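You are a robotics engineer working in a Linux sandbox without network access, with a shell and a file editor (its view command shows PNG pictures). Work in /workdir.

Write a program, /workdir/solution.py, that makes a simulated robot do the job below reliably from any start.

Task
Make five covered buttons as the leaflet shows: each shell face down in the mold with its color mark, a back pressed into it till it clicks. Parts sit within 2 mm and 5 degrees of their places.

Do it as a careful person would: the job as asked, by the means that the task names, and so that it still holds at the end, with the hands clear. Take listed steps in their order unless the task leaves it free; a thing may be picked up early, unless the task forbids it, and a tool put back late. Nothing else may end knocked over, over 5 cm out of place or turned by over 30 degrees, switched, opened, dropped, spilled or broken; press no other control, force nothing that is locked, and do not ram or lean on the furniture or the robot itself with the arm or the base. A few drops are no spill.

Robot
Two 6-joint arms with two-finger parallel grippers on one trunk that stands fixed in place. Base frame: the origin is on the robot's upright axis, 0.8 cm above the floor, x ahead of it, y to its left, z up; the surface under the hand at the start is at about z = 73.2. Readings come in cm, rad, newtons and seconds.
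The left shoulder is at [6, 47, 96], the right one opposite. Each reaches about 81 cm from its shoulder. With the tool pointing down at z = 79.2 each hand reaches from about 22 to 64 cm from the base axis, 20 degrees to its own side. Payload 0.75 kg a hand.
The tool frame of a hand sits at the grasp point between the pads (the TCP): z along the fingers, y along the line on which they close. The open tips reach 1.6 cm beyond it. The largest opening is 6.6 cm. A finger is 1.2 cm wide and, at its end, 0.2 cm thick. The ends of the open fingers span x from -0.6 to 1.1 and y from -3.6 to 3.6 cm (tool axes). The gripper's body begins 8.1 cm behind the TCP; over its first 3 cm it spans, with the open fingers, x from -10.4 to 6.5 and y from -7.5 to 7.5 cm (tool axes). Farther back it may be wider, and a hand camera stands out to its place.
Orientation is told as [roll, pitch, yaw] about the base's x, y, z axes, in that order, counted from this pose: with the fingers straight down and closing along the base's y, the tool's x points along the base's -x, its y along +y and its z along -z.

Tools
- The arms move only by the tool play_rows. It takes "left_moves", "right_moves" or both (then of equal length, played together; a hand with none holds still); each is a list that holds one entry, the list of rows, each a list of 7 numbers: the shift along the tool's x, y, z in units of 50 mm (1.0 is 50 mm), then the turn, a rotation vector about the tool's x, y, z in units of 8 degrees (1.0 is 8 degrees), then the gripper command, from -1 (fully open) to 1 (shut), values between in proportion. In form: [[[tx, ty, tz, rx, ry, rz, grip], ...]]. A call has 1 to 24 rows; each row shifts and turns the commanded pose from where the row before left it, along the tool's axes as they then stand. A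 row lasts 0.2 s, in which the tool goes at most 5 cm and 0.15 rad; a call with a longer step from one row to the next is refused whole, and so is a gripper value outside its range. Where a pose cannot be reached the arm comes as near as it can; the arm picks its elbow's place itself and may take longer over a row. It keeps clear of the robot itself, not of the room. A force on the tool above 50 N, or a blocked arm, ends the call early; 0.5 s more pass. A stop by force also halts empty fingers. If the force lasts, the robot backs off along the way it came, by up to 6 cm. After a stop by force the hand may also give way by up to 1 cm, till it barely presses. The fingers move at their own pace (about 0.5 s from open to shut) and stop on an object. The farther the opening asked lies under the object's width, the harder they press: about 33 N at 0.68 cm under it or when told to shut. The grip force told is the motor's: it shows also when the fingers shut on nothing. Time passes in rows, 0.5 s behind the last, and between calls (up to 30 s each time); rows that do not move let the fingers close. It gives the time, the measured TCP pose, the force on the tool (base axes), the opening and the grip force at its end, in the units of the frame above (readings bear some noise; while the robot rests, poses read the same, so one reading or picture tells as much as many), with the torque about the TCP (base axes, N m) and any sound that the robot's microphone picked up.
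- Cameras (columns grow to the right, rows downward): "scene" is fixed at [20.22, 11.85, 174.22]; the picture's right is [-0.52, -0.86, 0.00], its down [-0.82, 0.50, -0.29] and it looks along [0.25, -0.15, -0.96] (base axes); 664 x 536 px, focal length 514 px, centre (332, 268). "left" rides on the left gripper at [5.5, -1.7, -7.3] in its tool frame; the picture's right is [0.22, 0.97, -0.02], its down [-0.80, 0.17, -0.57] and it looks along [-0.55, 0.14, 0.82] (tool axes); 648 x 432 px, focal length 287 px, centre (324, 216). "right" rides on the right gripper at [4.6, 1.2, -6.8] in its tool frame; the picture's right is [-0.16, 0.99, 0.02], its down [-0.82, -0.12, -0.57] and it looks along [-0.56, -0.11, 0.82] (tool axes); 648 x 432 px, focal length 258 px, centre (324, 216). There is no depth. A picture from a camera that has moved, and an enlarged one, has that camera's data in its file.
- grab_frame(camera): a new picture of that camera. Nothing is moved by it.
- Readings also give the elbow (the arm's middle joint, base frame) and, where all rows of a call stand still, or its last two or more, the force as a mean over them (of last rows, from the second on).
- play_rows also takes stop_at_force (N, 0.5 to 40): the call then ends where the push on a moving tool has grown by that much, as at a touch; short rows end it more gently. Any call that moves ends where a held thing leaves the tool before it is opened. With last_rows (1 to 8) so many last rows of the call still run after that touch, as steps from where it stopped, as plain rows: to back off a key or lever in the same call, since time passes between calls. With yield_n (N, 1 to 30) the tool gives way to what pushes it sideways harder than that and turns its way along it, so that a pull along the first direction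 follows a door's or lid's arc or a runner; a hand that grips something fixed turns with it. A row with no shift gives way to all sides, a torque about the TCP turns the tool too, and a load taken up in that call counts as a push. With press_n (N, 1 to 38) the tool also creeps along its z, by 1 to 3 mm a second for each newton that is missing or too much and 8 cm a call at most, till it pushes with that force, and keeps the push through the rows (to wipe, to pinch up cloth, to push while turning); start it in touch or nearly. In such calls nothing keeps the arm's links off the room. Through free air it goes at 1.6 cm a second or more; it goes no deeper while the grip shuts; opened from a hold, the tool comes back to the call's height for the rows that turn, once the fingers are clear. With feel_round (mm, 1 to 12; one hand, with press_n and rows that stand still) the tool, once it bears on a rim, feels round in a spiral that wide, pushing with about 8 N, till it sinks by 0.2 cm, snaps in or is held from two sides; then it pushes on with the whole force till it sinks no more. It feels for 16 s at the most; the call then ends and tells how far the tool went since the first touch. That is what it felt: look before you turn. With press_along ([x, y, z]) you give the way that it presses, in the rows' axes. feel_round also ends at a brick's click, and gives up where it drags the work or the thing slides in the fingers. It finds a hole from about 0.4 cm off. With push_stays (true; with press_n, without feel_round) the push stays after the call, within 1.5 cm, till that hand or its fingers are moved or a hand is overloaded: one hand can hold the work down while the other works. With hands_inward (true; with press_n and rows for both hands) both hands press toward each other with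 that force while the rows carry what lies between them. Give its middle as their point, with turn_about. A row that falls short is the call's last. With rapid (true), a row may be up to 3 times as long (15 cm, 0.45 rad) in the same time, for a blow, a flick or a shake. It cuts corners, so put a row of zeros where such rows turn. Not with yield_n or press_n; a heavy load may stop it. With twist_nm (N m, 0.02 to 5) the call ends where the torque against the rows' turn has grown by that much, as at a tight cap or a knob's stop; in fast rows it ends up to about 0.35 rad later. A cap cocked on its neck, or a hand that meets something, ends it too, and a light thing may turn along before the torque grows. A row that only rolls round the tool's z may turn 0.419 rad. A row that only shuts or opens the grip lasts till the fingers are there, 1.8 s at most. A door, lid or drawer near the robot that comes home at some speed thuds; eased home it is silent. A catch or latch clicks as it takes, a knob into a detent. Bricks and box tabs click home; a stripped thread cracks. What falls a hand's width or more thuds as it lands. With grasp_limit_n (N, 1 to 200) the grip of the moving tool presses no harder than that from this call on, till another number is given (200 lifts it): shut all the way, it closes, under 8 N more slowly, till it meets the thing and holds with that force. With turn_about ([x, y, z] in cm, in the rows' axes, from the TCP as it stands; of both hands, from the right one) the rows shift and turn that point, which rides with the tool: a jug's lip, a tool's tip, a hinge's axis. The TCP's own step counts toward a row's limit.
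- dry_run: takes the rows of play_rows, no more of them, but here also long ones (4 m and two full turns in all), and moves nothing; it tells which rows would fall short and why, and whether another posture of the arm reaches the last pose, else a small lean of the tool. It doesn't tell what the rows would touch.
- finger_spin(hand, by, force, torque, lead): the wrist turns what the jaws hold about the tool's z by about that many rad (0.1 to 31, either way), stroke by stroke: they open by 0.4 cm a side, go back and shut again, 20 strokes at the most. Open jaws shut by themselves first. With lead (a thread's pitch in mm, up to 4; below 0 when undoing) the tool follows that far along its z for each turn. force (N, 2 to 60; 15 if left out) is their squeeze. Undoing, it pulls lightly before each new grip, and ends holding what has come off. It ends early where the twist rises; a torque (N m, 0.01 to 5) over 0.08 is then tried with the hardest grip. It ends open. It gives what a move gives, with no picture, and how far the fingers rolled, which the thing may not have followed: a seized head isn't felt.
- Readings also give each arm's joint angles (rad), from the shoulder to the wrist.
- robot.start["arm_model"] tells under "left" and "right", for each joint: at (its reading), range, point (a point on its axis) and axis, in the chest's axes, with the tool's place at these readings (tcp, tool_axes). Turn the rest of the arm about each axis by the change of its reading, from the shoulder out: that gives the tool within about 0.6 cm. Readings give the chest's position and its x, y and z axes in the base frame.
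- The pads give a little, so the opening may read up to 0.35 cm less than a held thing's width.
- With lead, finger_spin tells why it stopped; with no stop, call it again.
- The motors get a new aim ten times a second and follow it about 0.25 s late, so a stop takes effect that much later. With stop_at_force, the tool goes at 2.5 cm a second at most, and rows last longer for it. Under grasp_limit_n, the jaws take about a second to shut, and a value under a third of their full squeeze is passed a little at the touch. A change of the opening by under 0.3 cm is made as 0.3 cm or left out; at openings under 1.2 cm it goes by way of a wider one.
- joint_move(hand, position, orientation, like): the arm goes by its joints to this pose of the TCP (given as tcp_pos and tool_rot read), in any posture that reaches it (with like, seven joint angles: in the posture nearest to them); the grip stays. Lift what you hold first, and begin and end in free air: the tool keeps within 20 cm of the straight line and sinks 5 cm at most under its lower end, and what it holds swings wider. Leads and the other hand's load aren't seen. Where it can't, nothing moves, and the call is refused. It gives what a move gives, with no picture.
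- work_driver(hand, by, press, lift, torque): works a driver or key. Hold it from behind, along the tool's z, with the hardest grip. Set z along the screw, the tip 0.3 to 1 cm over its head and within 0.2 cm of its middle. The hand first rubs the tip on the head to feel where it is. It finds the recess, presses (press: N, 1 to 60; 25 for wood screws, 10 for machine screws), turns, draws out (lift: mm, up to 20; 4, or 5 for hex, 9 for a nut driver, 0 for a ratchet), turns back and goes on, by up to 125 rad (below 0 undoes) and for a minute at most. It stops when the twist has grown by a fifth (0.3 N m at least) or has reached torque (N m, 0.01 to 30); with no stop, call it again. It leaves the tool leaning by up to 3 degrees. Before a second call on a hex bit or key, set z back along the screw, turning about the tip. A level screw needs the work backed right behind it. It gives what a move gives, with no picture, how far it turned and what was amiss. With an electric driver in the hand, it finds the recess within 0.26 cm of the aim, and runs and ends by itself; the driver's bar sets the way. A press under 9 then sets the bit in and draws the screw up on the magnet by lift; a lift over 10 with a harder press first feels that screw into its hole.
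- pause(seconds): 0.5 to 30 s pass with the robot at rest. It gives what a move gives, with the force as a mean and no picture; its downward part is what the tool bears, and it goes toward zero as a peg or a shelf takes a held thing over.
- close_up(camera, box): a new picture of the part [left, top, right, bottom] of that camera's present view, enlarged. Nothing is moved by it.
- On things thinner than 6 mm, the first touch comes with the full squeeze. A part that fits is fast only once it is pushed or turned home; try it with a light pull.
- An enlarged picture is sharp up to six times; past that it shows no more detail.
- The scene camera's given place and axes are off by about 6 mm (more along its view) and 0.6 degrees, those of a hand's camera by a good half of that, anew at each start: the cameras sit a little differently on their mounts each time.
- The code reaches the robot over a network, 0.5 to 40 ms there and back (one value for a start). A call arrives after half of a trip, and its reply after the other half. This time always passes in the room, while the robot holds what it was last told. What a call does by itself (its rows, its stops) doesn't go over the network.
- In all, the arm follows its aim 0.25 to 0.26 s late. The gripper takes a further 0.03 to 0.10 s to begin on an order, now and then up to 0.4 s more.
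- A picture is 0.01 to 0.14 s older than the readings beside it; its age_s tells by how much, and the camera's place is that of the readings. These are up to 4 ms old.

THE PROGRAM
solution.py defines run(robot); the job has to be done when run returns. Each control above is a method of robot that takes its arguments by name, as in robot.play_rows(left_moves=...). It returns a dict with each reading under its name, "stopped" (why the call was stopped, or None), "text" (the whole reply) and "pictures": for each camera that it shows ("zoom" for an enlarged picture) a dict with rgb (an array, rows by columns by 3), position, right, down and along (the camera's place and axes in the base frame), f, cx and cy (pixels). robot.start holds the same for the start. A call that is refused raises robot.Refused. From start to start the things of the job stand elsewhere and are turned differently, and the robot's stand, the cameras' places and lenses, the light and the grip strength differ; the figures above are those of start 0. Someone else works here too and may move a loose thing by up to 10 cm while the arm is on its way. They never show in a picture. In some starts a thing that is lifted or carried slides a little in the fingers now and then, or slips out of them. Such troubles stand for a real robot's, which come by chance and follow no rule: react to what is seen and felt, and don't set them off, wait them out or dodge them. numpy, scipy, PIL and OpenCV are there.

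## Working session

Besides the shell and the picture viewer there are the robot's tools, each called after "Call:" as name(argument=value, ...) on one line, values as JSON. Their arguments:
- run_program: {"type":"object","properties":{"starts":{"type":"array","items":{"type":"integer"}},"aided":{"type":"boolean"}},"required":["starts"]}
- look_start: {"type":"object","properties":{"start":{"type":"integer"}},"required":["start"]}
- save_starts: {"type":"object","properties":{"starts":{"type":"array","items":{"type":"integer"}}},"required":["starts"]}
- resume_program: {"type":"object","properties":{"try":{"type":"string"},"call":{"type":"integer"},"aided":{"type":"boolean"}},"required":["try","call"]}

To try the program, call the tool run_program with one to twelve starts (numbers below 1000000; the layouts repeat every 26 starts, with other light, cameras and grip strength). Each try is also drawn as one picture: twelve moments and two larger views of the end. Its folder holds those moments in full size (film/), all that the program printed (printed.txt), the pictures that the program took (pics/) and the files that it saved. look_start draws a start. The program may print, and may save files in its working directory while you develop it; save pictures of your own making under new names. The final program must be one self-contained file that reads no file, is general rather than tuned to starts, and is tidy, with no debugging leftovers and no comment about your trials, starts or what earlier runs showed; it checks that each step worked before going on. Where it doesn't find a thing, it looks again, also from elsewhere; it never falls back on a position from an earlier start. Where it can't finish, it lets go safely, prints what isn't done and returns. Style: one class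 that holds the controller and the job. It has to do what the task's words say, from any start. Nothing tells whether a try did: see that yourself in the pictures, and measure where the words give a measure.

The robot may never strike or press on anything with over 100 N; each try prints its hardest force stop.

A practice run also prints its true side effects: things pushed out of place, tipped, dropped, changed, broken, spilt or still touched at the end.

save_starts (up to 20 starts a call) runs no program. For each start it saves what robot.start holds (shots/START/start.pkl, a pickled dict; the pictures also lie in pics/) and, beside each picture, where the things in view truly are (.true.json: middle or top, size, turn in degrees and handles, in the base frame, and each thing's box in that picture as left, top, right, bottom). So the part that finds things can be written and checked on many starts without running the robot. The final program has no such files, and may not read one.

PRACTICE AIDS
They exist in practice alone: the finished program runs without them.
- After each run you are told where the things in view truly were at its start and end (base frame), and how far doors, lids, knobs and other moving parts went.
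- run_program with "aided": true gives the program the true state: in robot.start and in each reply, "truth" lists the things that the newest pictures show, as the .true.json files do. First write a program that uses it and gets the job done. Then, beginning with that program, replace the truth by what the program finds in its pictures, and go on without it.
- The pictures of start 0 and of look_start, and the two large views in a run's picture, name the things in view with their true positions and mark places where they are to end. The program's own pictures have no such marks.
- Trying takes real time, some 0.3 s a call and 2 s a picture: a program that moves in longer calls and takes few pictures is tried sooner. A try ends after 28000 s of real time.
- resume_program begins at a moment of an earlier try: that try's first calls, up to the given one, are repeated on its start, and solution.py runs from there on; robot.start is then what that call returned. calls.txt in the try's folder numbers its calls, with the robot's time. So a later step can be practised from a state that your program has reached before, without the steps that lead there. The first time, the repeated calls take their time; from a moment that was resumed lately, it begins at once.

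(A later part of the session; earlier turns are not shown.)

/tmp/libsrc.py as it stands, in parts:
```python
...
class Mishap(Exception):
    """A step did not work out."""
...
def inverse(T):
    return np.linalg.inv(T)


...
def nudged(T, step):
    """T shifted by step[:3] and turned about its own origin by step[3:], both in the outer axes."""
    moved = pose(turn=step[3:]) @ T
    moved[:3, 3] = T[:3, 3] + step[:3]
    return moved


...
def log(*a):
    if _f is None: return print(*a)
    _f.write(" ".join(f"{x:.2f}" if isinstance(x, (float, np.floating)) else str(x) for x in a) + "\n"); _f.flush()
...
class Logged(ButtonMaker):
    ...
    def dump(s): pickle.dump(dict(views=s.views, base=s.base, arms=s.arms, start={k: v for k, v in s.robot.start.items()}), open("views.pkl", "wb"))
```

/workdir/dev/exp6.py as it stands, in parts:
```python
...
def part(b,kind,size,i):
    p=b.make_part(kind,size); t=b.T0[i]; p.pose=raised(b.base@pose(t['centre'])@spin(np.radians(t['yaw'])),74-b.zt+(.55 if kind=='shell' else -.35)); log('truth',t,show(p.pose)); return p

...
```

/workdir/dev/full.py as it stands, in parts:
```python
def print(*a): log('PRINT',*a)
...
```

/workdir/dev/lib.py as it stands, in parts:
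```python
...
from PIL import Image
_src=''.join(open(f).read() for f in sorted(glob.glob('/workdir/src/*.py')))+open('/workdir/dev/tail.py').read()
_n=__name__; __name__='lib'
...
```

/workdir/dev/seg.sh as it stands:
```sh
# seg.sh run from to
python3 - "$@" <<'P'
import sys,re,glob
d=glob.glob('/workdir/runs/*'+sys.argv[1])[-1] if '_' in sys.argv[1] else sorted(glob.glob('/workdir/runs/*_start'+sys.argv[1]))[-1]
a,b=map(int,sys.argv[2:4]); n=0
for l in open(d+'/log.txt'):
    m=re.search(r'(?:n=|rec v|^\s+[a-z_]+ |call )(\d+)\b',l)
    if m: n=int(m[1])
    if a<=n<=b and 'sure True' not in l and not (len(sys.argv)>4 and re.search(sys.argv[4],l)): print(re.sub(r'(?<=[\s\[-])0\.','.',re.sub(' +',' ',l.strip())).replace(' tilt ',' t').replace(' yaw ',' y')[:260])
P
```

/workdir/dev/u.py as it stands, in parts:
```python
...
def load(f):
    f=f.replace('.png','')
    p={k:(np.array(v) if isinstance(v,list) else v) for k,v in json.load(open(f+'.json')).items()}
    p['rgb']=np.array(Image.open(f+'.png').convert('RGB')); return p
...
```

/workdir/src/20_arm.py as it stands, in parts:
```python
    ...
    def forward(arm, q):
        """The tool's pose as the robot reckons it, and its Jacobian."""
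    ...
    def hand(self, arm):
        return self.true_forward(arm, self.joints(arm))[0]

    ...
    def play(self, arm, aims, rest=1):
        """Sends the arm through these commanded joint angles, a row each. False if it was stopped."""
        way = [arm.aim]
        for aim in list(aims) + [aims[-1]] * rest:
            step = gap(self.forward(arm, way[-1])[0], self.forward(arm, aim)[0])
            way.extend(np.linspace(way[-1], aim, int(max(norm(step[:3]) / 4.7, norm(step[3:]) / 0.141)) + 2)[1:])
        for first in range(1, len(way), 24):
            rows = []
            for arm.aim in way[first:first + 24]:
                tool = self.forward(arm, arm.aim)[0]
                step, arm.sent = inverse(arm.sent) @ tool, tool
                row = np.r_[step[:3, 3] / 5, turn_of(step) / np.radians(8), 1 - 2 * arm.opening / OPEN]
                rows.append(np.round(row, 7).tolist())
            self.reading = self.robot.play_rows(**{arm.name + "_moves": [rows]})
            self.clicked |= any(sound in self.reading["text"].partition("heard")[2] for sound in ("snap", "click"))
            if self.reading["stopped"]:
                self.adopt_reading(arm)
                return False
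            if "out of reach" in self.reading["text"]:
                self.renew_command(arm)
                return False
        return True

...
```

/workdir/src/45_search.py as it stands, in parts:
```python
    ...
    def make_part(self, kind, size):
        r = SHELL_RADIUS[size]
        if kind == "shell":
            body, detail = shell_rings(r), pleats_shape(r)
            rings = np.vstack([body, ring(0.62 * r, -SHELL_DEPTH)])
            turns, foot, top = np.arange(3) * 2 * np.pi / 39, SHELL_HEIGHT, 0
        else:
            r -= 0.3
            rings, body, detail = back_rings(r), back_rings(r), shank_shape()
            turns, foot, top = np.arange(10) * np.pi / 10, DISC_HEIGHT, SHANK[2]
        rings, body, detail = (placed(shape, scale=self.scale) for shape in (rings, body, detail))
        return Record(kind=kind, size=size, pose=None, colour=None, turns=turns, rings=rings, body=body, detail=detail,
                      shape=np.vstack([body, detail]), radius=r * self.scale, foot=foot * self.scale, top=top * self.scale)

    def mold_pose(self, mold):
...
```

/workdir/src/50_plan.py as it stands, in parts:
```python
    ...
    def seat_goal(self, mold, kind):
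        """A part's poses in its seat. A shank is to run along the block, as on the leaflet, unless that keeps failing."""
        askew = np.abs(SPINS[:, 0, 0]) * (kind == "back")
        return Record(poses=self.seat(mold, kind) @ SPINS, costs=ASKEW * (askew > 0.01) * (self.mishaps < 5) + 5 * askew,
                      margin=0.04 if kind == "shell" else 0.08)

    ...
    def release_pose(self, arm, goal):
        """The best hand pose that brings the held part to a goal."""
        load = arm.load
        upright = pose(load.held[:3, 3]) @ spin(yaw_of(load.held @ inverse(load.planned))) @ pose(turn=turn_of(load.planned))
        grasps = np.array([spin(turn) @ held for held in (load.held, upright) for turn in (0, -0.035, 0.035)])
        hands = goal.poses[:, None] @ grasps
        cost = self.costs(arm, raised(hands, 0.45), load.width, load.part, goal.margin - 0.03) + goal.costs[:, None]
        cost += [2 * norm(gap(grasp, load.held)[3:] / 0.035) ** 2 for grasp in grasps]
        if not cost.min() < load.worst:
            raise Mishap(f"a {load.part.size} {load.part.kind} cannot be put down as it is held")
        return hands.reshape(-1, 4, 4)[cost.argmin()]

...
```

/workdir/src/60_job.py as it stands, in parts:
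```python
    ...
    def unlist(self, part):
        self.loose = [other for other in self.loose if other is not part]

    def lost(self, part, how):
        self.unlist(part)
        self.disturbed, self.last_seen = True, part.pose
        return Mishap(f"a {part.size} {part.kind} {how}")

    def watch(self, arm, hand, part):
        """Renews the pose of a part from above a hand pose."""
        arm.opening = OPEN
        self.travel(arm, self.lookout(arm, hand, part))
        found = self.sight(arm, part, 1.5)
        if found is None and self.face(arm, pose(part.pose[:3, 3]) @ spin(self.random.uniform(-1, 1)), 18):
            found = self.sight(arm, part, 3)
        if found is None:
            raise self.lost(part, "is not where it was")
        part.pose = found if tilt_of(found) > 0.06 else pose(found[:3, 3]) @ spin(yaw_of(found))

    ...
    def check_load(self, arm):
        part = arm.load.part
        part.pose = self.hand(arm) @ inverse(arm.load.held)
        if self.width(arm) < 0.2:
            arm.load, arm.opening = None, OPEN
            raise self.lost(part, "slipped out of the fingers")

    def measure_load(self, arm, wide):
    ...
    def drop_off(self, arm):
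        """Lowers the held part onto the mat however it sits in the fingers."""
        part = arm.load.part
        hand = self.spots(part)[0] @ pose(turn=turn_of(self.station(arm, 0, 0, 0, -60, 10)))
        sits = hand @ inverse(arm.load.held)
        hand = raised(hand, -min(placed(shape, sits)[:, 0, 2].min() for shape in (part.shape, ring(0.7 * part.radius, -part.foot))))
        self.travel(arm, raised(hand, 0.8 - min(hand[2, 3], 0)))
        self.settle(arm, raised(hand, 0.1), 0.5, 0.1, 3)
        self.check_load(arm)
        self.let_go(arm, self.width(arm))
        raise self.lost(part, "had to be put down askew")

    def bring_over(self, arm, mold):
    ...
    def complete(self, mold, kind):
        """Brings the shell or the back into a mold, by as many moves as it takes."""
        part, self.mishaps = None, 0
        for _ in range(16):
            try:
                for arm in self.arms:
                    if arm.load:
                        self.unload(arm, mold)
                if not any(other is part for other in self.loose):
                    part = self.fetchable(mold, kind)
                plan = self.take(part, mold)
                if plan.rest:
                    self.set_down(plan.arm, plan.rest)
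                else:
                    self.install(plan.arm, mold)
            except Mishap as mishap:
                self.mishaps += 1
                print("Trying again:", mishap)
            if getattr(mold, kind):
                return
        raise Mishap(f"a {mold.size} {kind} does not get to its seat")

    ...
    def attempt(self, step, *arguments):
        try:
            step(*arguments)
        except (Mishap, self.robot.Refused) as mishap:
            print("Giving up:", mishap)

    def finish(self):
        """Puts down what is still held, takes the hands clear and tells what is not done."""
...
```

Call:
run_program(starts=[10,11,12,14,18,20,25,48], aided=true)

```text
start 10: the program ran to its end; ended at 468 s after 426 calls; force stops 0; side effects: none; picture: runs/030_start10/film.png
truly, at the start (base frame, cm): mold block middle [44.8, -10.7, 75.7], turned -87.0 degrees; button shell middle [49.3, 17.9, 76.5], turned -87.0 degrees; button shell middle [41.1, 9.3, 76.5], turned -87.0 degrees; button shell middle [57.9, 13.4, 76.5], turned -87.0 degrees; button shell middle [40.7, 17.5, 76.5], turned -87.0 degrees; button shell middle [49.7, 9.7, 76.5], turned -87.0 degrees; small button back middle [50.2, -43.5, 75.9], turned -22.0 degrees; medium button back middle [43.3, -45.5, 75.9], turned -46.0 degrees; large button back middle [60.6, -34.1, 75.9], turned -101.0 degrees; medium button back middle [55.7, -46.0, 75.9], turned -136.0 degrees; small button back middle [37.5, -28.3, 74.9], turned 138.0 degrees; shell board middle [49.0, 16.0, 75.1], turned -87.0 degrees; backs board middle [52.5, -37.5, 74.8], turned -86.0 degrees; folded yellow t-shirt middle [46.1, 45.0, 77.4], turned -86.0 degrees
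truly, at the end (base frame, cm): mold block middle [44.8, -10.7, 75.7], turned -87.0 degrees; button shell middle [45.1, 0.8, 77.1], turned -95.0 degrees; button shell middle [45.3, -4.4, 77.1], turned -55.0 degrees; button shell middle [45.6, -10.7, 77.1], turned -73.0 degrees; button shell middle [45.9, -17.0, 77.1], turned -122.0 degrees; button shell middle [46.1, -22.1, 77.1], turned 163.0 degrees; small button back middle [46.1, -22.1, 77.9], turned 93.0 degrees; medium button back middle [45.3, -4.4, 77.9], turned 93.0 degrees; large button back middle [45.6, -10.7, 77.9], turned -87.0 degrees; medium button back middle [45.9, -17.0, 77.9], turned -89.0 degrees; small button back middle [45.1, 0.8, 77.9], turned -88.0 degrees; folded yellow t-shirt middle [46.1, 45.0, 77.4], turned -86.0 degrees; folded yellow t-shirt middle [47.1, 45.4, 75.3], turned -89.0 degrees; shell board middle [49.0, 16.0, 75.1], turned -87.0 degrees; backs board middle [52.5, -37.5, 74.8], turned -86.0 degrees; button leaflet middle [76.5, -8.7, 87.9], turned -88.0 degrees

start 11: the program ran to its end; ended at 413 s after 403 calls; force stops 0; side effects: none; picture: runs/030_start11/film.png
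truly, at the start (base frame, cm): mold block middle [45.5, 0.9, 76.5], turned -85.0 degrees; button shell middle [49.1, 29.5, 77.3], turned 40.0 degrees; button shell middle [41.6, 21.1, 77.3], turned -85.0 degrees; button shell middle [57.3, 25.5, 77.3], turned -85.0 degrees; button shell middle [40.9, 28.8, 77.3], turned -85.0 degrees; button shell middle [49.7, 21.8, 77.3], turned -85.0 degrees; small button back middle [40.4, -33.6, 75.6], turned 76.0 degrees; medium button back middle [47.9, -33.1, 76.6], turned 145.0 degrees; large button back middle [55.2, -32.2, 76.6], turned 128.0 degrees; medium button back middle [41.7, -17.8, 76.6], turned -116.0 degrees; small button back middle [63.8, -29.1, 76.6], turned -110.0 degrees; backs board middle [53.2, -25.1, 75.4], turned -85.0 degrees; shell board middle [48.9, 27.7, 75.8], turned -85.0 degrees
truly, at the end (base frame, cm): mold block middle [45.5, 0.9, 76.5], turned -85.0 degrees; button shell middle [45.5, 12.5, 77.8], turned 22.0 degrees; button shell middle [45.8, 7.4, 77.8], turned -98.0 degrees; button shell middle [46.3, 1.0, 77.8], turned -84.0 degrees; button shell middle [46.8, -5.6, 77.8], turned 159.0 degrees; button shell middle [47.3, -10.7, 77.8], turned 164.0 degrees; small button back middle [47.3, -10.7, 78.7], turned 94.0 degrees; medium button back middle [46.8, -5.6, 78.7], turned -86.0 degrees; large button back middle [46.3, 1.0, 78.7], turned -85.0 degrees; medium button back middle [45.8, 7.4, 78.7], turned -86.0 degrees; small button back middle [45.5, 12.5, 78.7], turned -85.0 degrees; shell board middle [48.9, 27.7, 75.8], turned -85.0 degrees; backs board middle [53.2, -25.1, 75.4], turned -85.0 degrees; button leaflet middle [77.3, 3.4, 87.7], turned -84.0 degrees; folded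 yellow t-shirt middle [45.0, 56.5, 78.1], turned -84.0 degrees; folded yellow t-shirt middle [45.9, 57.0, 75.9], turned -87.0 degrees

start 12: the program ran to its end; ended at 442 s after 448 calls; force stops 0; side effects: none; picture: runs/030_start12/film.png
truly, at the start (base frame, cm): mold block middle [49.1, 4.9, 75.1], turned -93.0 degrees; button shell middle [56.6, 32.8, 75.9], turned -93.0 degrees; button shell middle [47.9, 25.2, 75.9], turned -93.0 degrees; button shell middle [64.1, 27.5, 75.9], turned -93.0 degrees; button shell middle [48.4, 33.3, 75.9], turned -93.0 degrees; button shell middle [56.1, 24.7, 75.9], turned -93.0 degrees; small button back middle [46.9, -33.1, 75.4], turned -2.0 degrees; medium button back middle [42.2, -23.2, 75.4], turned 30.0 degrees; large button back middle [62.1, -24.0, 75.4], turned -115.0 degrees; medium button back middle [40.9, -27.7, 75.4], turned 87.0 degrees; small button back middle [53.7, -31.5, 75.4], turned 49.0 degrees; backs board middle [53.3, -25.4, 74.3], turned -100.0 degrees; shell board middle [56.1, 31.0, 74.6], turned -93.0 degrees
truly, at the end (base frame, cm): mold block middle [49.1, 4.9, 75.1], turned -93.0 degrees; button shell middle [50.4, 15.3, 76.4], turned -108.0 degrees; button shell middle [50.1, 10.6, 76.4], turned -105.0 degrees; button shell middle [49.9, 4.8, 76.4], turned -126.0 degrees; button shell middle [49.6, -1.0, 76.4], turned -179.0 degrees; medium button back middle [50.1, 10.6, 77.1], turned 87.0 degrees; large button back middle [49.9, 4.8, 77.1], turned -92.0 degrees; medium button back middle [49.6, -1.0, 77.1], turned 86.0 degrees; small button back middle [50.4, 15.3, 77.1], turned 87.0 degrees; shell board middle [56.1, 31.0, 74.6], turned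 -93.0 degrees; backs board middle [53.3, -25.4, 74.3], turned -100.0 degrees; button leaflet middle [82.7, 4.7, 87.2], turned -91.0 degrees; folded yellow t-shirt middle [56.2, 60.1, 76.9], turned -92.0 degrees; folded yellow t-shirt middle [57.2, 60.4, 74.8], turned -95.0 degrees

start 14: the program ran to its end; ended at 401 s after 414 calls; force stops 0; side effects: none; picture: runs/030_start14/film.png
truly, at the start (base frame, cm): mold block middle [43.7, -3.7, 75.8], turned -83.0 degrees; button shell middle [47.8, 25.2, 76.5], turned -83.0 degrees; button shell middle [40.1, 16.7, 76.5], turned -83.0 degrees; button shell middle [56.6, 21.7, 76.5], turned -83.0 degrees; button shell middle [39.3, 24.2, 76.5], turned -83.0 degrees; button shell middle [48.7, 17.7, 76.5], turned -83.0 degrees; small button back middle [59.0, -37.4, 76.0], turned 131.0 degrees; medium button back middle [45.4, -35.1, 76.0], turned 116.0 degrees; large button back middle [61.5, -25.4, 76.0], turned -98.0 degrees; medium button back middle [42.6, -26.4, 76.0], turned 130.0 degrees; small button back middle [57.3, -33.2, 76.0], turned -105.0 degrees; shell board middle [47.6, 23.5, 75.2], turned -83.0 degrees; backs board middle [53.8, -29.2, 74.9], turned -83.0 degrees
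truly, at the end (base frame, cm): mold block middle [43.7, -3.7, 75.8], turned -83.0 degrees; button shell middle [43.1, 6.8, 77.0], turned -98.0 degrees; button shell middle [43.7, 2.3, 77.0], turned -94.0 degrees; button shell middle [44.4, -3.6, 77.0], turned -102.0 degrees; button shell middle [45.2, -9.4, 77.0], turned 10.0 degrees; button shell middle [45.8, -14.0, 77.0], turned -152.0 degrees; small button back middle [45.8, -14.0, 77.8], turned -83.0 degrees; medium button back middle [45.2, -9.4, 77.8], turned -83.0 degrees; large button back middle [44.4, -3.6, 77.8], turned -83.0 degrees; medium button back middle [43.7, 2.3, 77.8], turned -83.0 degrees; small button back middle [43.1, 6.8, 77.8], turned -83.0 degrees; folded yellow t-shirt middle [42.8, 52.1, 77.6], turned -82.0 degrees; backs board middle [53.8, -29.2, 74.9], turned -83.0 degrees; shell board middle [47.6, 23.5, 75.2], turned -83.0 degrees; folded yellow t-shirt middle [43.7, 52.7, 75.4], turned -85.0 degrees; button leaflet middle [77.5, -4.9, 88.4], turned -85.0 degrees

start 18: the program ran to its end; ended at 504 s after 525 calls; force stops 0; side effects: none; picture: runs/030_start18/film.png
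truly, at the start (base frame, cm): mold block middle [48.0, -11.1, 76.3], turned -104.0 degrees; button shell middle [60.6, 15.1, 77.0], turned -104.0 degrees; button shell middle [50.6, 8.7, 77.0], turned -104.0 degrees; button shell middle [66.9, 8.2, 77.0], turned -104.0 degrees; button shell middle [52.6, 17.1, 77.0], turned 49.0 degrees; button shell middle [58.5, 6.7, 77.0], turned -104.0 degrees; small button back middle [36.6, -32.9, 76.5], turned -4.0 degrees; medium button back middle [48.8, -32.5, 76.5], turned -79.0 degrees; large button back middle [39.9, -45.2, 76.5], turned -7.0 degrees; medium button back middle [37.3, -28.6, 76.5], turned -33.0 degrees; small button back middle [43.1, -45.8, 76.5], turned -62.0 degrees; folded yellow t-shirt middle [65.3, 41.9, 78.1], turned -103.0 degrees; backs board middle [47.0, -38.1, 75.5], turned -104.0 degrees; folded yellow t-shirt middle [66.3, 42.0, 76.0], turned -105.0 degrees
truly, at the end (base frame, cm): mold block middle [48.0, -11.1, 76.3], turned -104.0 degrees; button shell middle [51.3, -1.2, 77.5], turned -128.0 degrees; button shell middle [50.1, -5.7, 77.5], turned -130.0 degrees; button shell middle [48.7, -11.3, 77.5], turned -114.0 degrees; button shell middle [47.4, -16.9, 77.5], turned -11.0 degrees; button shell middle [46.2, -21.4, 77.5], turned -151.0 degrees; small button back middle [51.3, -1.2, 78.3], turned -104.0 degrees; medium button back middle [47.4, -16.9, 78.3], turned -103.0 degrees; large button back middle [48.7, -11.3, 78.3], turned 74.0 degrees; medium button back middle [50.1, -5.7, 78.3], turned 77.0 degrees; small button back middle [46.2, -21.4, 78.3], turned 75.0 degrees; backs board middle [47.0, -38.1, 75.5], turned -104.0 degrees; shell board middle [59.7, 13.3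, 75.7], turned -104.0 degrees; button leaflet middle [78.0, -20.2, 88.4], turned -107.0 degrees; folded yellow t-shirt middle [65.3, 41.9, 78.1], turned -103.0 degrees; folded yellow t-shirt middle [66.3, 42.0, 76.0], turned -105.0 degrees

start 20: the program ran to its end; ended at 428 s after 421 calls; force stops 0; side effects: none; picture: runs/030_start20/film.png
truly, at the start (base frame, cm): mold block middle [46.6, 0.4, 75.9], turned -95.0 degrees; button shell middle [55.2, 28.0, 76.6], turned -95.0 degrees; button shell middle [46.1, 20.9, 76.6], turned -95.0 degrees; button shell middle [62.6, 22.6, 76.6], turned -95.0 degrees; button shell middle [46.9, 28.8, 76.6], turned -95.0 degrees; button shell middle [54.4, 20.1, 76.6], turned -95.0 degrees; small button back middle [41.8, -27.5, 76.0], turned -95.0 degrees; medium button back middle [47.3, -33.7, 76.0], turned 113.0 degrees; large button back middle [53.4, -35.4, 76.0], turned 43.0 degrees; medium button back middle [37.5, -31.6, 76.0], turned 11.0 degrees; small button back middle [40.3, -20.8, 76.0], turned -37.0 degrees; backs board middle [49.6, -26.5, 74.8], turned -95.0 degrees; shell board middle [54.6, 26.3, 75.2], turned -95.0 degrees
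truly, at the end (base frame, cm): mold block middle [46.6, 0.4, 75.9], turned -95.0 degrees; button shell middle [48.6, 12.2, 77.3], turned -113.0 degrees; button shell middle [48.0, 6.8, 77.3], turned -92.0 degrees; button shell middle [47.4, 0.3, 77.3], turned -130.0 degrees; button shell middle [46.8, -6.1, 77.3], turned 165.0 degrees; button shell middle [46.4, -11.4, 77.3], turned -56.0 degrees; small button back middle [46.4, -11.4, 78.2], turned -96.0 degrees; medium button back middle [46.8, -6.1, 78.2], turned -95.0 degrees; large button back middle [47.4, 0.3, 78.2], turned 84.0 degrees; medium button back middle [48.0, 6.8, 78.2], turned -95.0 degrees; small button back middle [48.6, 12.2, 78.2], turned 84.0 degrees; backs board middle [49.6, -26.5, 74.8], turned -95.0 degrees; shell board middle [54.6, 26.3, 75.2], turned -95.0 degrees; button leaflet middle [77.4, -5.2, 88.0], turned -91.0 degrees; folded yellow t-shirt middle [55.8, 55.3, 77.5], turned -94.0 degrees; folded yellow t-shirt middle [56.9, 55.7, 75.3], turned -97.0 degrees

start 25: the program ran to its end; ended at 486 s after 470 calls; force stops 0; side effects: none; picture: runs/030_start25/film.png
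truly, at the start (base frame, cm): mold block middle [45.9, 1.8, 76.1], turned -80.0 degrees; button shell middle [46.7, 30.7, 76.9], turned -80.0 degrees; button shell middle [40.4, 21.2, 76.9], turned -80.0 degrees; button shell middle [54.9, 27.1, 76.9], turned -80.0 degrees; button shell middle [39.0, 29.3, 76.9], turned -80.0 degrees; button shell middle [48.1, 22.6, 76.9], turned -80.0 degrees; small button back middle [43.7, -34.8, 75.3], turned -127.0 degrees; medium button back middle [51.5, -32.8, 76.2], turned 3.0 degrees; large button back middle [65.9, -28.8, 76.2], turned -56.0 degrees; medium button back middle [49.6, -22.2, 76.2], turned -60.0 degrees; small button back middle [40.7, -16.0, 75.3], turned -125.0 degrees; shell board middle [46.6, 28.8, 75.5], turned -80.0 degrees; backs board middle [58.6, -25.3, 75.1], turned -70.0 degrees; button leaflet middle [79.4, 7.7, 88.5], turned -80.0 degrees
truly, at the end (base frame, cm): mold block middle [45.9, 1.8, 76.1], turned -80.0 degrees; button shell middle [44.8, 12.4, 77.3], turned -99.0 degrees; button shell middle [45.6, 7.7, 77.3], turned -95.0 degrees; button shell middle [46.6, 1.9, 77.3], turned -119.0 degrees; button shell middle [47.6, -3.9, 77.3], turned -172.0 degrees; button shell middle [48.5, -8.7, 77.3], turned 174.0 degrees; small button back middle [48.5, -8.7, 78.1], turned -80.0 degrees; medium button back middle [47.6, -3.9, 78.1], turned 100.0 degrees; large button back middle [46.6, 1.9, 78.1], turned 99.0 degrees; medium button back middle [45.6, 7.7, 78.1], turned 99.0 degrees; small button back middle [44.8, 12.4, 78.1], turned -80.0 degrees; shell board middle [46.6, 28.8, 75.5], turned -80.0 degrees; folded yellow t-shirt middle [40.1, 57.1, 77.8], turned -79.0 degrees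; backs board middle [58.6, -25.3, 75.1], turned -70.0 degrees; folded yellow t-shirt middle [41.0, 57.7, 75.7], turned -81.0 degrees; button leaflet middle [79.4, 7.7, 88.5], turned -80.0 degrees

start 48: the program ran to its end; ended at 423 s after 439 calls; force stops 0; side effects: none; picture: runs/030_start48/film.png
truly, at the start (base frame, cm): mold block middle [44.0, 6.2, 74.8], turned -88.0 degrees; button shell middle [49.1, 34.6, 75.7], turned -88.0 degrees; button shell middle [41.6, 26.7, 75.7], turned -88.0 degrees; button shell middle [56.6, 30.2, 75.7], turned -88.0 degrees; button shell middle [41.4, 34.4, 75.7], turned -88.0 degrees; button shell middle [49.3, 26.9, 75.7], turned -88.0 degrees; small button back middle [44.1, -28.1, 75.0], turned 73.0 degrees; medium button back middle [53.8, -29.5, 75.0], turned -128.0 degrees; large button back middle [36.5, -15.3, 74.5], turned -169.0 degrees; medium button back middle [61.3, -24.8, 75.0], turned -148.0 degrees; small button back middle [39.8, -28.0, 75.0], turned -62.0 degrees; backs board middle [50.4, -20.6, 73.9], turned -87.0 degrees; shell board middle [48.8, 32.8, 74.3], turned -88.0 degrees
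truly, at the end (base frame, cm): mold block middle [44.0, 6.2, 74.8], turned -88.0 degrees; button shell middle [44.5, 17.2, 76.1], turned -117.0 degrees; button shell middle [44.7, 12.3, 76.1], turned -96.0 degrees; button shell middle [44.8, 6.3, 76.1], turned -108.0 degrees; button shell middle [44.9, 0.1, 76.1], turned -55.0 degrees; small button back middle [44.5, 17.2, 77.0], turned 91.0 degrees; medium button back middle [44.9, 0.1, 77.0], turned -89.0 degrees; large button back middle [44.8, 6.3, 77.0], turned 92.0 degrees; medium button back middle [44.7, 12.3, 77.0], turned -89.0 degrees; shell board middle [48.8, 32.8, 74.3], turned -88.0 degrees; backs board middle [50.4, -20.6, 73.9], turned -87.0 degrees; button leaflet middle [77.1, 3.4, 87.0], turned -90.0 degrees; folded yellow t-shirt middle [46.5, 61.8, 76.5], turned -87.0 degrees; folded yellow t-shirt middle [47.5, 62.2, 74.4], turned -90.0 degrees
```

```bash
cd /workdir && python3 dev/sum.py runs/030_* | sed 's/(True, True),\? \?/T/g'; grep -h "stays" runs/030_*/log.txt | awk '{print $4, int($5*10)/10}' | sort | uniq -c
```

```text
== runs/030_start10 | 32 11.2s scan scan l2p15 ? | 76 -11.2s r7p40 ? | 113 11.2b scan scan r2p20 | 165 -11.2b r1p-0 | 200 6.2s l2p25 | 227 -6.2s l6p5> r2p5 | 282 6.2b r1p10 | 323 -6.2b r1p-0 | 358 0.0s l4p35 | 393 0.0b r1p5 
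 END 1.0196 [[28.6, 9.2, 3.0]] [TTTTT]
== runs/030_start11 | 32 11.2s scan l2p5 | 70 -11.2s l5p35 | 102 11.2b scan r7p20> l1p5 | 174 -11.2b r1p-0 | 209 6.2s l2p5 | 240 -6.2s l3p30 | 266 6.2b r7p45 | 299 -6.2b r1p10 | 337 0.0s l2p15 | 366 0.0b r2p20 
 END 1.0427 [[29.2, 9.4, 3.0]] [TTTTT]
== runs/030_start12 | 32 11.2s scan l1p5 | 71 -11.2s l3p30 | 104 11.2b scan r6p5> l1p5 | 176 -11.2b r1p10 | 213 6.2s l1p5 | 246 -6.2s l2p25 | 278 6.2b r6p5> l1p5 | 339 -6.2b r3p25 | 375 0.0s l2p15 | 409 0.0b r5p35 
 END 0.9315 [[26.1, 8.4, 2.7]] [TTTTT]
== runs/030_start14 | 32 11.2s scan l1p5 | 68 -11.2s l5p5> r1p5 | 125 11.2b scan r4p35 | 164 -11.2b r1p-0 | 203 6.2s l1p10 | 233 -6.2s l4p35 | 267 6.2b r2p20 | 306 -6.2b r1p-0 | 340 0.0s l2p20 | 376 0.0b r2p20 
 END 0.9407 [[26.4, 8.5, 2.7]] [TTTTT]
== runs/030_start18 | 32 11.2s scan scan l2p30 
 74 -11.2s l7p30> r1p5 !! call 120 stopped in row 2 (right hand): the held thing left the tool; the commande [the right arm did not get there: stopped in row 2 ] [a small shell slipped out of the fingers] scan r2p15 | 154 11.2b scan r3p-25 | 201 -11.2b r1p-5 | 243 6.2s l4p35 | 273 -6.2s l5p5> r1p5 | 330 6.2b r2p15 | 372 -6.2b r1p-0 | 407 0.0s l11p45 | 442 0.0b r1p5 HT0.19/5 HT0.21/6 
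 END 0.9252 [[25.9, 8.3, 2.7]] [TTTTT]
== runs/030_start20 | 32 11.2s scan scan l2p5 | 71 -11.2s l7p40 | 103 11.2b scan r6p-0> l1p5 
 172 -11.2b r1p-0 S[0.03, 0.0, 0.15] 90.1 t0.0 | 209 6.2s l2p10 | 243 -6.2s l3p30 | 273 6.2b r5p-35 | 307 -6.2b r1p5 | 348 0.0s l2p20 | 383 0.0b r2p20 
 END 1.0554 [[29.6, 9.5, 3.1]] [TTTTT]
== runs/030_start25 | 32 11.2s scan scan l1p5 | 72 -11.2s l4p35 
 106 11.2b scan r6p5> l1p5 [a small back is not where it was] scan l1p5 | 197 -11.2b r1p5 | 235 6.2s l1p5 | 264 -6.2s l3p25 
 292 6.2b r6p-0> l1p5 S[-0.0, 0.08, 0.14] -90.1 t0.0 | 360 -6.2b r2p15 | 404 0.0s l2p15 | 432 0.0b r8p30k14 
 END 0.9561 [[26.8, 8.6, 2.8]] [TTTTT]
== runs/030_start48 | 32 11.2s scan l1p5 | 68 -11.2s l2p25 | 104 11.2b scan r6p5> l1p5 | 175 -11.2b r1p5 | 209 6.2s l1p5 | 241 -6.2s l2p15 | 274 6.2b r6p10> l1p5 | 341 -6.2b r2p15 | 372 0.0s l1p5 | 406 0.0b r4p30 
 END 0.9800 [[27.5, 8.8, 2.8]] [TTTTT]
      1 block 0.4
     14 block 0.5
     42 block 0.6
     18 block 0.7
      7 block 0.8
     18 part 0.5
     58 part 0.6
     17 part 0.7
```

View /workdir/runs/030_start12/film.png

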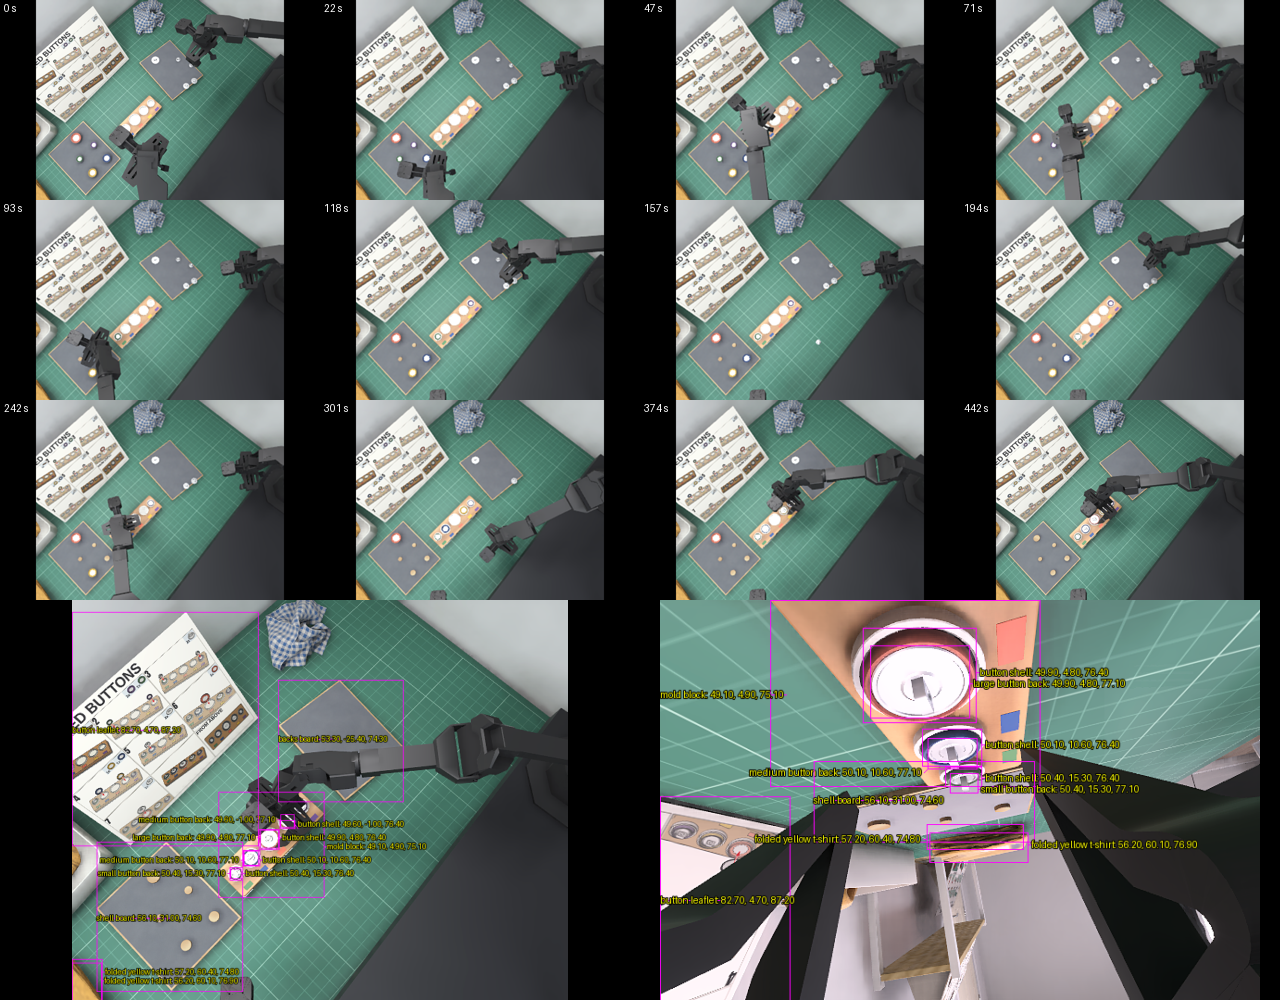

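```bash
cd /workdir && ls -d runs/* | wc -l; grep -l "held thing left" runs/*/log.txt runs/*/printed.txt 2>/dev/null; grep -h "held thing left" runs/*/log.txt | grep '^!!' | cut -c1-150; grep -c "slipped" runs/*/log.txt | grep -v ':0'; python3 - <<'E'
import json,glob
for s in range(26):
    seen={}
    for f in glob.glob(f'shots/{s}/pics/*.true.json'):
        d=json.load(open(f)); d=d if isinstance(d,list) else d.get('things',d)
        for t in d:
            if 'button back' in t['name'] or 'shell' ==t['name'][-5:]:
                seen[tuple(t['centre'])]=(t['name'][:1]+t['name'][-4:],t.get('tilt'))
    print(s,len(seen),[v for v in seen.values() if v[1]],end='; ')
E
cat dev/tail.py; sh dev/seg.sh 18 112 135 'fit_block' | cut -c1-200 | head -40
```

```text
71
runs/021_start47/log.txt
runs/021_start68/log.txt
runs/029_start19/log.txt
runs/030_start18/log.txt
runs/021_start47/log.txt:1
runs/021_start68/log.txt:3
runs/029_start19/log.txt:1
runs/030_start18/log.txt:1
0 10 [('mback', 25)]; 1 10 []; 2 10 []; 3 10 [('mback', 39)]; 4 10 []; 5 10 []; 6 10 []; 7 10 [('mback', 41)]; 8 10 []; 9 10 []; 10 10 []; 11 10 []; 12 10 []; 13 10 []; 14 10 []; 15 10 []; 16 10 [('mback', 22)]; 17 10 []; 18 10 []; 19 10 []; 20 10 []; 21 10 []; 22 10 [('lback', 15)]; 23 10 [('sback', 41)]; 24 10 [('mback', 41), ('sback', 52)]; 25 10 []; 

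import pickle, time, traceback
np.set_printoptions(precision=2, suppress=True, linewidth=170)
_f = open("log.txt", "w") if __name__ != "lib" else None
def log(*a):
    if _f is None: return print(*a)
    _f.write(" ".join(f"{x:.2f}" if isinstance(x, (float, np.floating)) else str(x) for x in a) + "\n"); _f.flush()
def ori(p, yaw=0, pitch=0, roll=0):
    return pose(p) @ spin(np.radians(yaw)) @ pose(turn=(0, -np.radians(pitch), 0)) @ pose(turn=(np.radians(roll), 0, 0)) @ DOWN
def show(T): return f"{T[:3,3]} yaw {np.degrees(yaw_of(T)):.1f} tilt {np.degrees(tilt_of(T)):.1f}"
class Tap:
    def __init__(s, robot): s._r = robot; s.n = 0; s.start = robot.start; s.Refused = robot.Refused; s.truth = robot.start.get("truth")
    def __getattr__(s, name):
        def f(**k):
            r = getattr(s._r, name)(**k); s.n += 1
            s.truth = r.get("truth", s.truth)
            extra = [l for l in r["text"].split("\n") if name == "play_rows" and l.split(":")[0] not in s.start and "allow" not in l and "mean force" not in l and "stops so far" not in l]
            if r["stopped"] or extra: log("  !! call", s.n, r["stopped"], [e for e in extra if e != r["stopped"]])
            return r
        return f
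class Logged(ButtonMaker):
    def __init__(s, robot):
        s.views = {}
        super().__init__(Tap(robot))
    def keep(s, arm, v):
        v.n = s.robot.n
        s.views[v.n] = dict(pose=v.pose.copy(), f=v.f, centre=v.centre, arm=arm.name, width=s.width(arm), eye=arm.eye.copy(), truth=s.robot.truth)
    def look(s, arm):
        pred = s.hand(arm) @ arm.eye
        v = super().look(arm); s.keep(arm, v); g = gap(pred, v.pose)
        if not v.sure or norm(g[:3]) > .12: log("  look", v.n, arm.name, "sure", v.sure, g[:3], np.degrees(g[3:]))
        return v
    def zoom(s, arm, wide, c, r):
        v = super().zoom(arm, wide, c, r)
        s.keep(arm, v)
        return v
    def dump(s): pickle.dump(dict(views=s.views, base=s.base, arms=s.arms, start={k: v for k, v in s.robot.start.items()}), open("views.pkl", "wb"))
settle 112 3 [-.01 -.05 .03] Fz 3.70
grip 113 2.59 21.10
seat_shell n=113 t=122 cpu=19 right mold-11.2
held 119 True [.76 .76 .76] [.03 .01 . ] [-1. -. -.] [ 47.81 -10.17 6.53] y-90.1 t2.0 true [48.45 -9.67] d2.7 y174 t2
!! call 120 stopped in row 2 (right hand): the held thing left the tool; the commanded pose is now the measured one []
PRINT Trying again: the right arm did not get there: stopped in row 2 (right hand): the held thing left the tool; the commanded pose is now the measured one
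PRINT Trying again: a small shell slipped out of the fingers
scan n=123 t=132 cpu=20 right shell
rec v125 small shell 1 ([ 47.83 -10.43 3.45] y13.4 t2.9 .42) true [48.43 -9.98] d2.7 y-164 t13
rec v125 small shell 49 ([ 47.89 -10.41 3.27] y14.6 t12.9 .79) true [48.43 -9.98] d2.7 y-164 t13
colour [ .06 -.74 .67]
take n=125 t=132 cpu=21 small shell mold-11.2
route 125 small shell mold-11.2 -> plan(right 2.1 w2.7 pitch15 skew0 z-.33 rest=False)
rec v129 small shell 1 ([ 47.91 -10.43 3.19] y14.6 t12.7 .79) true [48.43 -9.98] d2.7 y-164 t13
stays 131 True part .56 [-.03 . .05]
settle 132 1 [.1 .08 .21] Fz 3.40
settle 134 2 [-.06 -.05 .08] Fz 3.30
grip 135 2.59 21.40
seat_shell n=135 t=142 cpu=22 right mold-11.2
```

```bash
cd /workdir && cat dev/ed.py && cd dev && python3 - <<'E'
import re
def sub(f,a,b):
    p='/workdir/src/'+f; s=open(p).read(); assert s.count(a)==1,(f,a,s.count(a)); open(p,'w').write(s.replace(a,b))
sub('20_arm.py','''            rows = []
            for arm.aim in way[first:first + 24]:
                tool = self.forward(arm, arm.aim)[0]
                step, arm.sent = inverse(arm.sent) @ tool, tool
''','''            rows, sent = [], arm.sent
            for aim in way[first:first + 24]:
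                tool = self.forward(arm, aim)[0]
                step, sent = inverse(sent) @ tool, tool
''')
sub('20_arm.py','''[rows]})
''','''[rows]})
            arm.sent, arm.aim = sent, aim
''')
sub('60_job.py','''    def lost(self, part, how):
        self.unlist(part)
        self.disturbed, self.last_seen = True, part.pose
        return Mishap(f"a {part.size} {part.kind} {how}")
''','''    def lose(self, part):
        self.unlist(part)
        self.disturbed, self.last_seen = True, part.pose
''')
sub('60_job.py','''            raise self.lost(part, "is not where it was")
''','''            self.lose(part)
            raise Mishap(f"a {part.name} is not where it was")
''')
sub('60_job.py','''            raise self.lost(part, "slipped out of the fingers")
''','''            self.lose(part)
            raise Mishap(f"a {part.name} slipped out of the fingers")
''')
sub('60_job.py','''        raise self.lost(part, "had to be put down askew")
''','''        self.lose(part)
''')
sub('60_job.py','''            except Mishap as mishap:
                self.mishaps += 1''','''            except (Mishap, self.robot.Refused) as mishap:
                self.mishaps += 1''')
sub('45_search.py','''        return Record(kind=kind, size=size, pose=None, colour=None, turns=turns, rings=rings, body=body, detail=detail,
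                      shape=np.vstack([body, detail]), radius=r * self.scale, foot=foot * self.scale, top=top * self.scale)
''','''        return Record(kind=kind, size=size, name=f"{size} {kind}", pose=None, colour=None, turns=turns,
                      rings=rings, body=body, detail=detail, shape=np.vstack([body, detail]),
                      radius=r * self.scale, foot=foot * self.scale, top=top * self.scale)
''')
for f in ('50_plan.py','60_job.py'):
    p='/workdir/src/'+f; s=open(p).read()
    s=s.replace('{part.size} {part.kind}','{part.name}').replace('{load.part.size} {load.part.kind}','{load.part.name}'); open(p,'w').write(s)
E
cat > inject.py <<'E'
DROP, SHIFT = 0.45, 0.25
class Faulty(Full):
    fuse=None; drops=0
    def take(b,part,mold):
        r=super().take(part,mold)
        b.fuse=int(b.rng.integers(1,26)) if b.rng.random()<DROP else None
        return r
    def play(b,arm,aims,rest=1):
        aims=list(aims)
        if arm.load and b.fuse is not None and arm.opening==0 and not b.clicked_now():
            if b.fuse<len(aims):
                k=b.fuse; b.fuse=None; real=b.robot._r; 
                class R:
                    def play_rows(s,**kw):
                        for rows in kw.values():
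                            for row in rows[0][k:]: row[6]=1-2*min(arm.load.width+1.0,6.6)/6.6
                        return real.play_rows(**kw)
                b.robot._r=R(); super().play(arm,aims[:k+2],1); b.robot._r=real
                super().play(arm,[arm.aim],2)
                log('PRINT DROP',b.robot.n,f'z{b.hand(arm)[2,3]:.1f}'); b.reading['stopped']='x'
                return False
            b.fuse-=len(aims)+2
            b.fuse=max(b.fuse,0)
        return super().play(arm,aims,rest)
    def clicked_now(b): return getattr(b,'goal',None) is not None
    def bring_over(b,arm,mold):
        if b.rng.random()<SHIFT:
            a,d=b.rng.uniform(0,6.28),b.rng.uniform(2,9); t=b.rng.uniform(-.3,.3); old=b.block
            b.block=nudged(b.block,np.array([d*np.cos(a),d*np.sin(a),0,0,0,t]))
            try: b.release_pose(arm,b.seat_goal(mold,arm.load.part.kind)); log('PRINT SHIFT',b.robot.n,f'{d:.0f}')
            except Mishap: b.block=old
        return super().bring_over(arm,mold)
def run(robot):
    b=Faulty(robot); b.rng=np.random.default_rng(int(abs(robot.start['left_tcp_pos'][0])*1000))
    try: b.attempt(b.work); b.finish()
    except Exception: log(traceback.format_exc())
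    log('END',[(bool(m.shell),bool(m.back)) for m in b.molds]); b.dump()
E
cd .. && sh dev/build.sh "dev/full.py dev/inject.py" && echo ok
```

```text
def sub(f,a,b):
    f='/workdir/'+f; s=open(f).read(); assert s.count(a)==1,(f,a,s.count(a)); open(f,'w').write(s.replace(a,b))
def between(f,a,b,new):
    f='/workdir/'+f; s=open(f).read(); i=s.index(a); j=s.index(b,i+1) if b else len(s); open(f,'w').write(s[:i]+new+s[j:])
ok
```

Call:
run_program(starts=[27,39,49,50], aided=true)

```text
start 27: the program ran to its end; ended at 3624 s after 3023 calls; force stops 0; side effects: none; picture: runs/031_start27/film.png
truly, at the start (base frame, cm): mold block middle [48.9, -3.1, 75.6], turned -100.0 degrees; button shell middle [59.6, 23.8, 76.3], turned -100.0 degrees; button shell middle [49.4, 17.3, 76.3], turned -100.0 degrees; button shell middle [67.2, 17.4, 76.3], turned -100.0 degrees; button shell middle [50.8, 25.3, 76.3], turned -100.0 degrees; button shell middle [58.2, 15.7, 76.3], turned -100.0 degrees; small button back middle [37.3, -33.4, 75.7], turned 42.0 degrees; medium button back middle [40.7, -35.6, 75.7], turned 55.0 degrees; large button back middle [56.0, -38.1, 75.7], turned 73.0 degrees; medium button back middle [40.1, -21.4, 75.7], turned 86.0 degrees; small button back middle [39.5, -25.3, 75.7], turned 129.0 degrees; backs board middle [49.3, -30.1, 74.6], turned -99.0 degrees; shell board middle [58.9, 22.0, 74.9], turned -100.0 degrees
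truly, at the end (base frame, cm): mold block middle [49.0, -3.2, 75.6], turned -100.0 degrees; button shell middle [51.7, 7.8, 76.9], turned -119.0 degrees; button shell middle [50.8, 2.9, 76.9], turned -111.0 degrees; button shell middle [49.8, -3.3, 76.9], turned -147.0 degrees; button shell middle [48.6, -9.5, 76.9], turned -155.0 degrees; button shell middle [30.7, -3.2, 74.7], turned -167.0 degrees; small button back middle [37.0, 20.6, 74.7], turned -156.0 degrees; medium button back middle [48.6, -9.5, 77.7], turned 80.0 degrees; large button back middle [49.8, -3.3, 77.7], turned 80.0 degrees; medium button back middle [50.8, 2.9, 77.7], turned -99.0 degrees; small button back middle [40.4, 6.6, 74.9], turned -112.0 degrees; backs board middle [49.3, -30.1, 74.6], turned -99.0 degrees; shell board middle [58.9, 22.0, 74.9], turned -100.0 degrees

start 39: the program ran to its end; ended at 2717 s after 2143 calls; force stops 0; side effects: none; picture: runs/031_start39/film.png
truly, at the start (base frame, cm): mold block middle [48.3, 1.0, 75.3], turned -82.0 degrees; button shell middle [50.1, 29.9, 76.0], turned -82.0 degrees; button shell middle [43.2, 20.6, 76.0], turned -82.0 degrees; button shell middle [58.5, 26.1, 76.0], turned -82.0 degrees; button shell middle [42.1, 28.7, 76.0], turned -82.0 degrees; button shell middle [51.3, 21.7, 76.0], turned -82.0 degrees; small button back middle [49.1, -33.1, 75.5], turned 48.0 degrees; medium button back middle [59.0, -33.6, 75.5], turned 43.0 degrees; large button back middle [64.9, -20.5, 75.5], turned -97.0 degrees; medium button back middle [42.6, -19.4, 74.5], turned 117.0 degrees; small button back middle [71.4, -24.2, 74.5], turned -172.0 degrees; backs board middle [57.5, -24.5, 74.4], turned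 -82.0 degrees; shell board middle [50.0, 28.0, 74.7], turned -82.0 degrees
truly, at the end (base frame, cm): mold block middle [48.3, 1.0, 75.3], turned -82.0 degrees; button shell middle [53.3, 16.1, 74.4], turned 141.0 degrees; button shell middle [48.2, 7.3, 76.7], turned -142.0 degrees; button shell middle [49.1, 1.1, 76.7], turned -101.0 degrees; button shell middle [50.0, -5.1, 76.7], turned -6.0 degrees; button shell middle [56.1, -3.2, 74.4], turned -32.0 degrees; small button back middle [49.1, -33.1, 75.5], turned 48.0 degrees; medium button back middle [50.0, -5.1, 77.5], turned 97.0 degrees; large button back middle [49.1, 1.1, 77.5], turned -83.0 degrees; medium button back middle [48.2, 7.3, 77.5], turned 98.0 degrees; small button back middle [71.4, -24.2, 74.5], turned -172.0 degrees; shell board middle [50.0, 28.0, 74.7], turned -82.0 degrees; backs board middle [57.5, -24.5, 74.4], turned -82.0 degrees

start 49: the program ran to its end; ended at 621 s after 450 calls; force stops 0; side effects: none; picture: runs/031_start49/film.png
truly, at the start (base frame, cm): mold block middle [46.4, 3.1, 74.6], turned -90.0 degrees; button shell middle [52.2, 31.5, 75.4], turned -90.0 degrees; button shell middle [43.9, 23.0, 75.4], turned -90.0 degrees; button shell middle [60.2, 26.5, 75.4], turned -90.0 degrees; button shell middle [43.9, 31.5, 75.4], turned -90.0 degrees; button shell middle [52.3, 23.1, 75.4], turned -90.0 degrees; small button back middle [45.8, -29.9, 74.7], turned -57.0 degrees; medium button back middle [52.4, -17.6, 74.7], turned -65.0 degrees; large button back middle [60.9, -31.9, 74.7], turned 1.0 degrees; medium button back middle [42.2, -18.4, 74.7], turned -152.0 degrees; small button back middle [40.6, -34.5, 73.8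], turned -136.0 degrees; shell board middle [51.9, 29.6, 73.9], turned -90.0 degrees; backs board middle [52.0, -23.4, 73.5], turned -90.0 degrees
truly, at the end (base frame, cm): mold block middle [46.4, 3.1, 74.6], turned -90.0 degrees; button shell middle [47.3, 15.1, 76.0], turned -111.0 degrees; button shell middle [47.2, 9.8, 76.0], turned -106.0 degrees; button shell middle [47.3, 3.1, 76.0], turned -110.0 degrees; button shell middle [47.3, -3.6, 76.0], turned -16.0 degrees; button shell middle [47.3, -9.0, 76.0], turned -53.0 degrees; small button back middle [33.3, -7.7, 73.7], turned -20.0 degrees; medium button back middle [47.2, 9.8, 76.9], turned -92.0 degrees; large button back middle [47.3, 3.1, 76.9], turned 90.0 degrees; medium button back middle [47.3, -3.6, 76.9], turned -89.0 degrees; small button back middle [40.6, -34.5, 73.8], turned -136.0 degrees; shell board middle [51.9, 29.6, 73.9], turned -90.0 degrees; backs board middle [52.0, -23.4, 73.5], turned -90.0 degrees; folded yellow t-shirt middle [50.3, 58.6, 76.2], turned -89.0 degrees; folded yellow t-shirt middle [51.3, 59.0, 74.1], turned -91.0 degrees

start 50: the program ran to its end; ended at 2581 s after 1994 calls; force stops 0; side effects: none; picture: runs/031_start50/film.png
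truly, at the start (base frame, cm): mold block middle [45.8, -7.6, 75.5], turned -84.0 degrees; button shell middle [48.7, 21.1, 76.2], turned -84.0 degrees; button shell middle [41.5, 12.4, 76.2], turned -84.0 degrees; button shell middle [56.9, 17.2, 76.2], turned -84.0 degrees; button shell middle [40.7, 20.3, 76.2], turned -84.0 degrees; button shell middle [49.5, 13.3, 76.2], turned -84.0 degrees; small button back middle [55.3, -40.7, 75.6], turned 28.0 degrees; medium button back middle [64.6, -37.1, 75.6], turned 133.0 degrees; large button back middle [42.5, -42.1, 75.6], turned 90.0 degrees; medium button back middle [40.5, -31.7, 75.5], turned 149.0 degrees; small button back middle [39.7, -24.9, 75.3], turned 59.0 degrees; backs board middle [54.1, -33.4, 74.5], turned -84.0 degrees; shell board middle [48.5, 19.3, 74.8], turned -84.0 degrees
truly, at the end (base frame, cm): mold block middle [45.8, -7.6, 75.5], turned -84.0 degrees; button shell middle [45.4, 4.2, 76.9], turned -103.0 degrees; button shell middle [45.9, -1.1, 76.9], turned -117.0 degrees; button shell middle [46.6, -7.5, 76.9], turned -71.0 degrees; button shell middle [31.1, 2.9, 74.6], turned 17.0 degrees; button shell middle [47.8, -19.2, 76.9], turned -130.0 degrees; small button back middle [47.8, -19.2, 77.8], turned 95.0 degrees; medium button back middle [64.6, -37.1, 75.6], turned 132.0 degrees; large button back middle [46.6, -7.5, 77.8], turned 97.0 degrees; medium button back middle [45.9, -1.1, 77.8], turned 97.0 degrees; small button back middle [45.4, 4.2, 77.8], turned 96.0 degrees; folded yellow t-shirt middle [44.0, 48.0, 77.1], turned -83.0 degrees; folded yellow t-shirt middle [44.9, 48.5, 75.0], turned -85.0 degrees; shell board middle [48.5, 19.3, 74.8], turned -84.0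 degrees; backs board middle [54.1, -33.4, 74.5], turned -84.0 degrees
```

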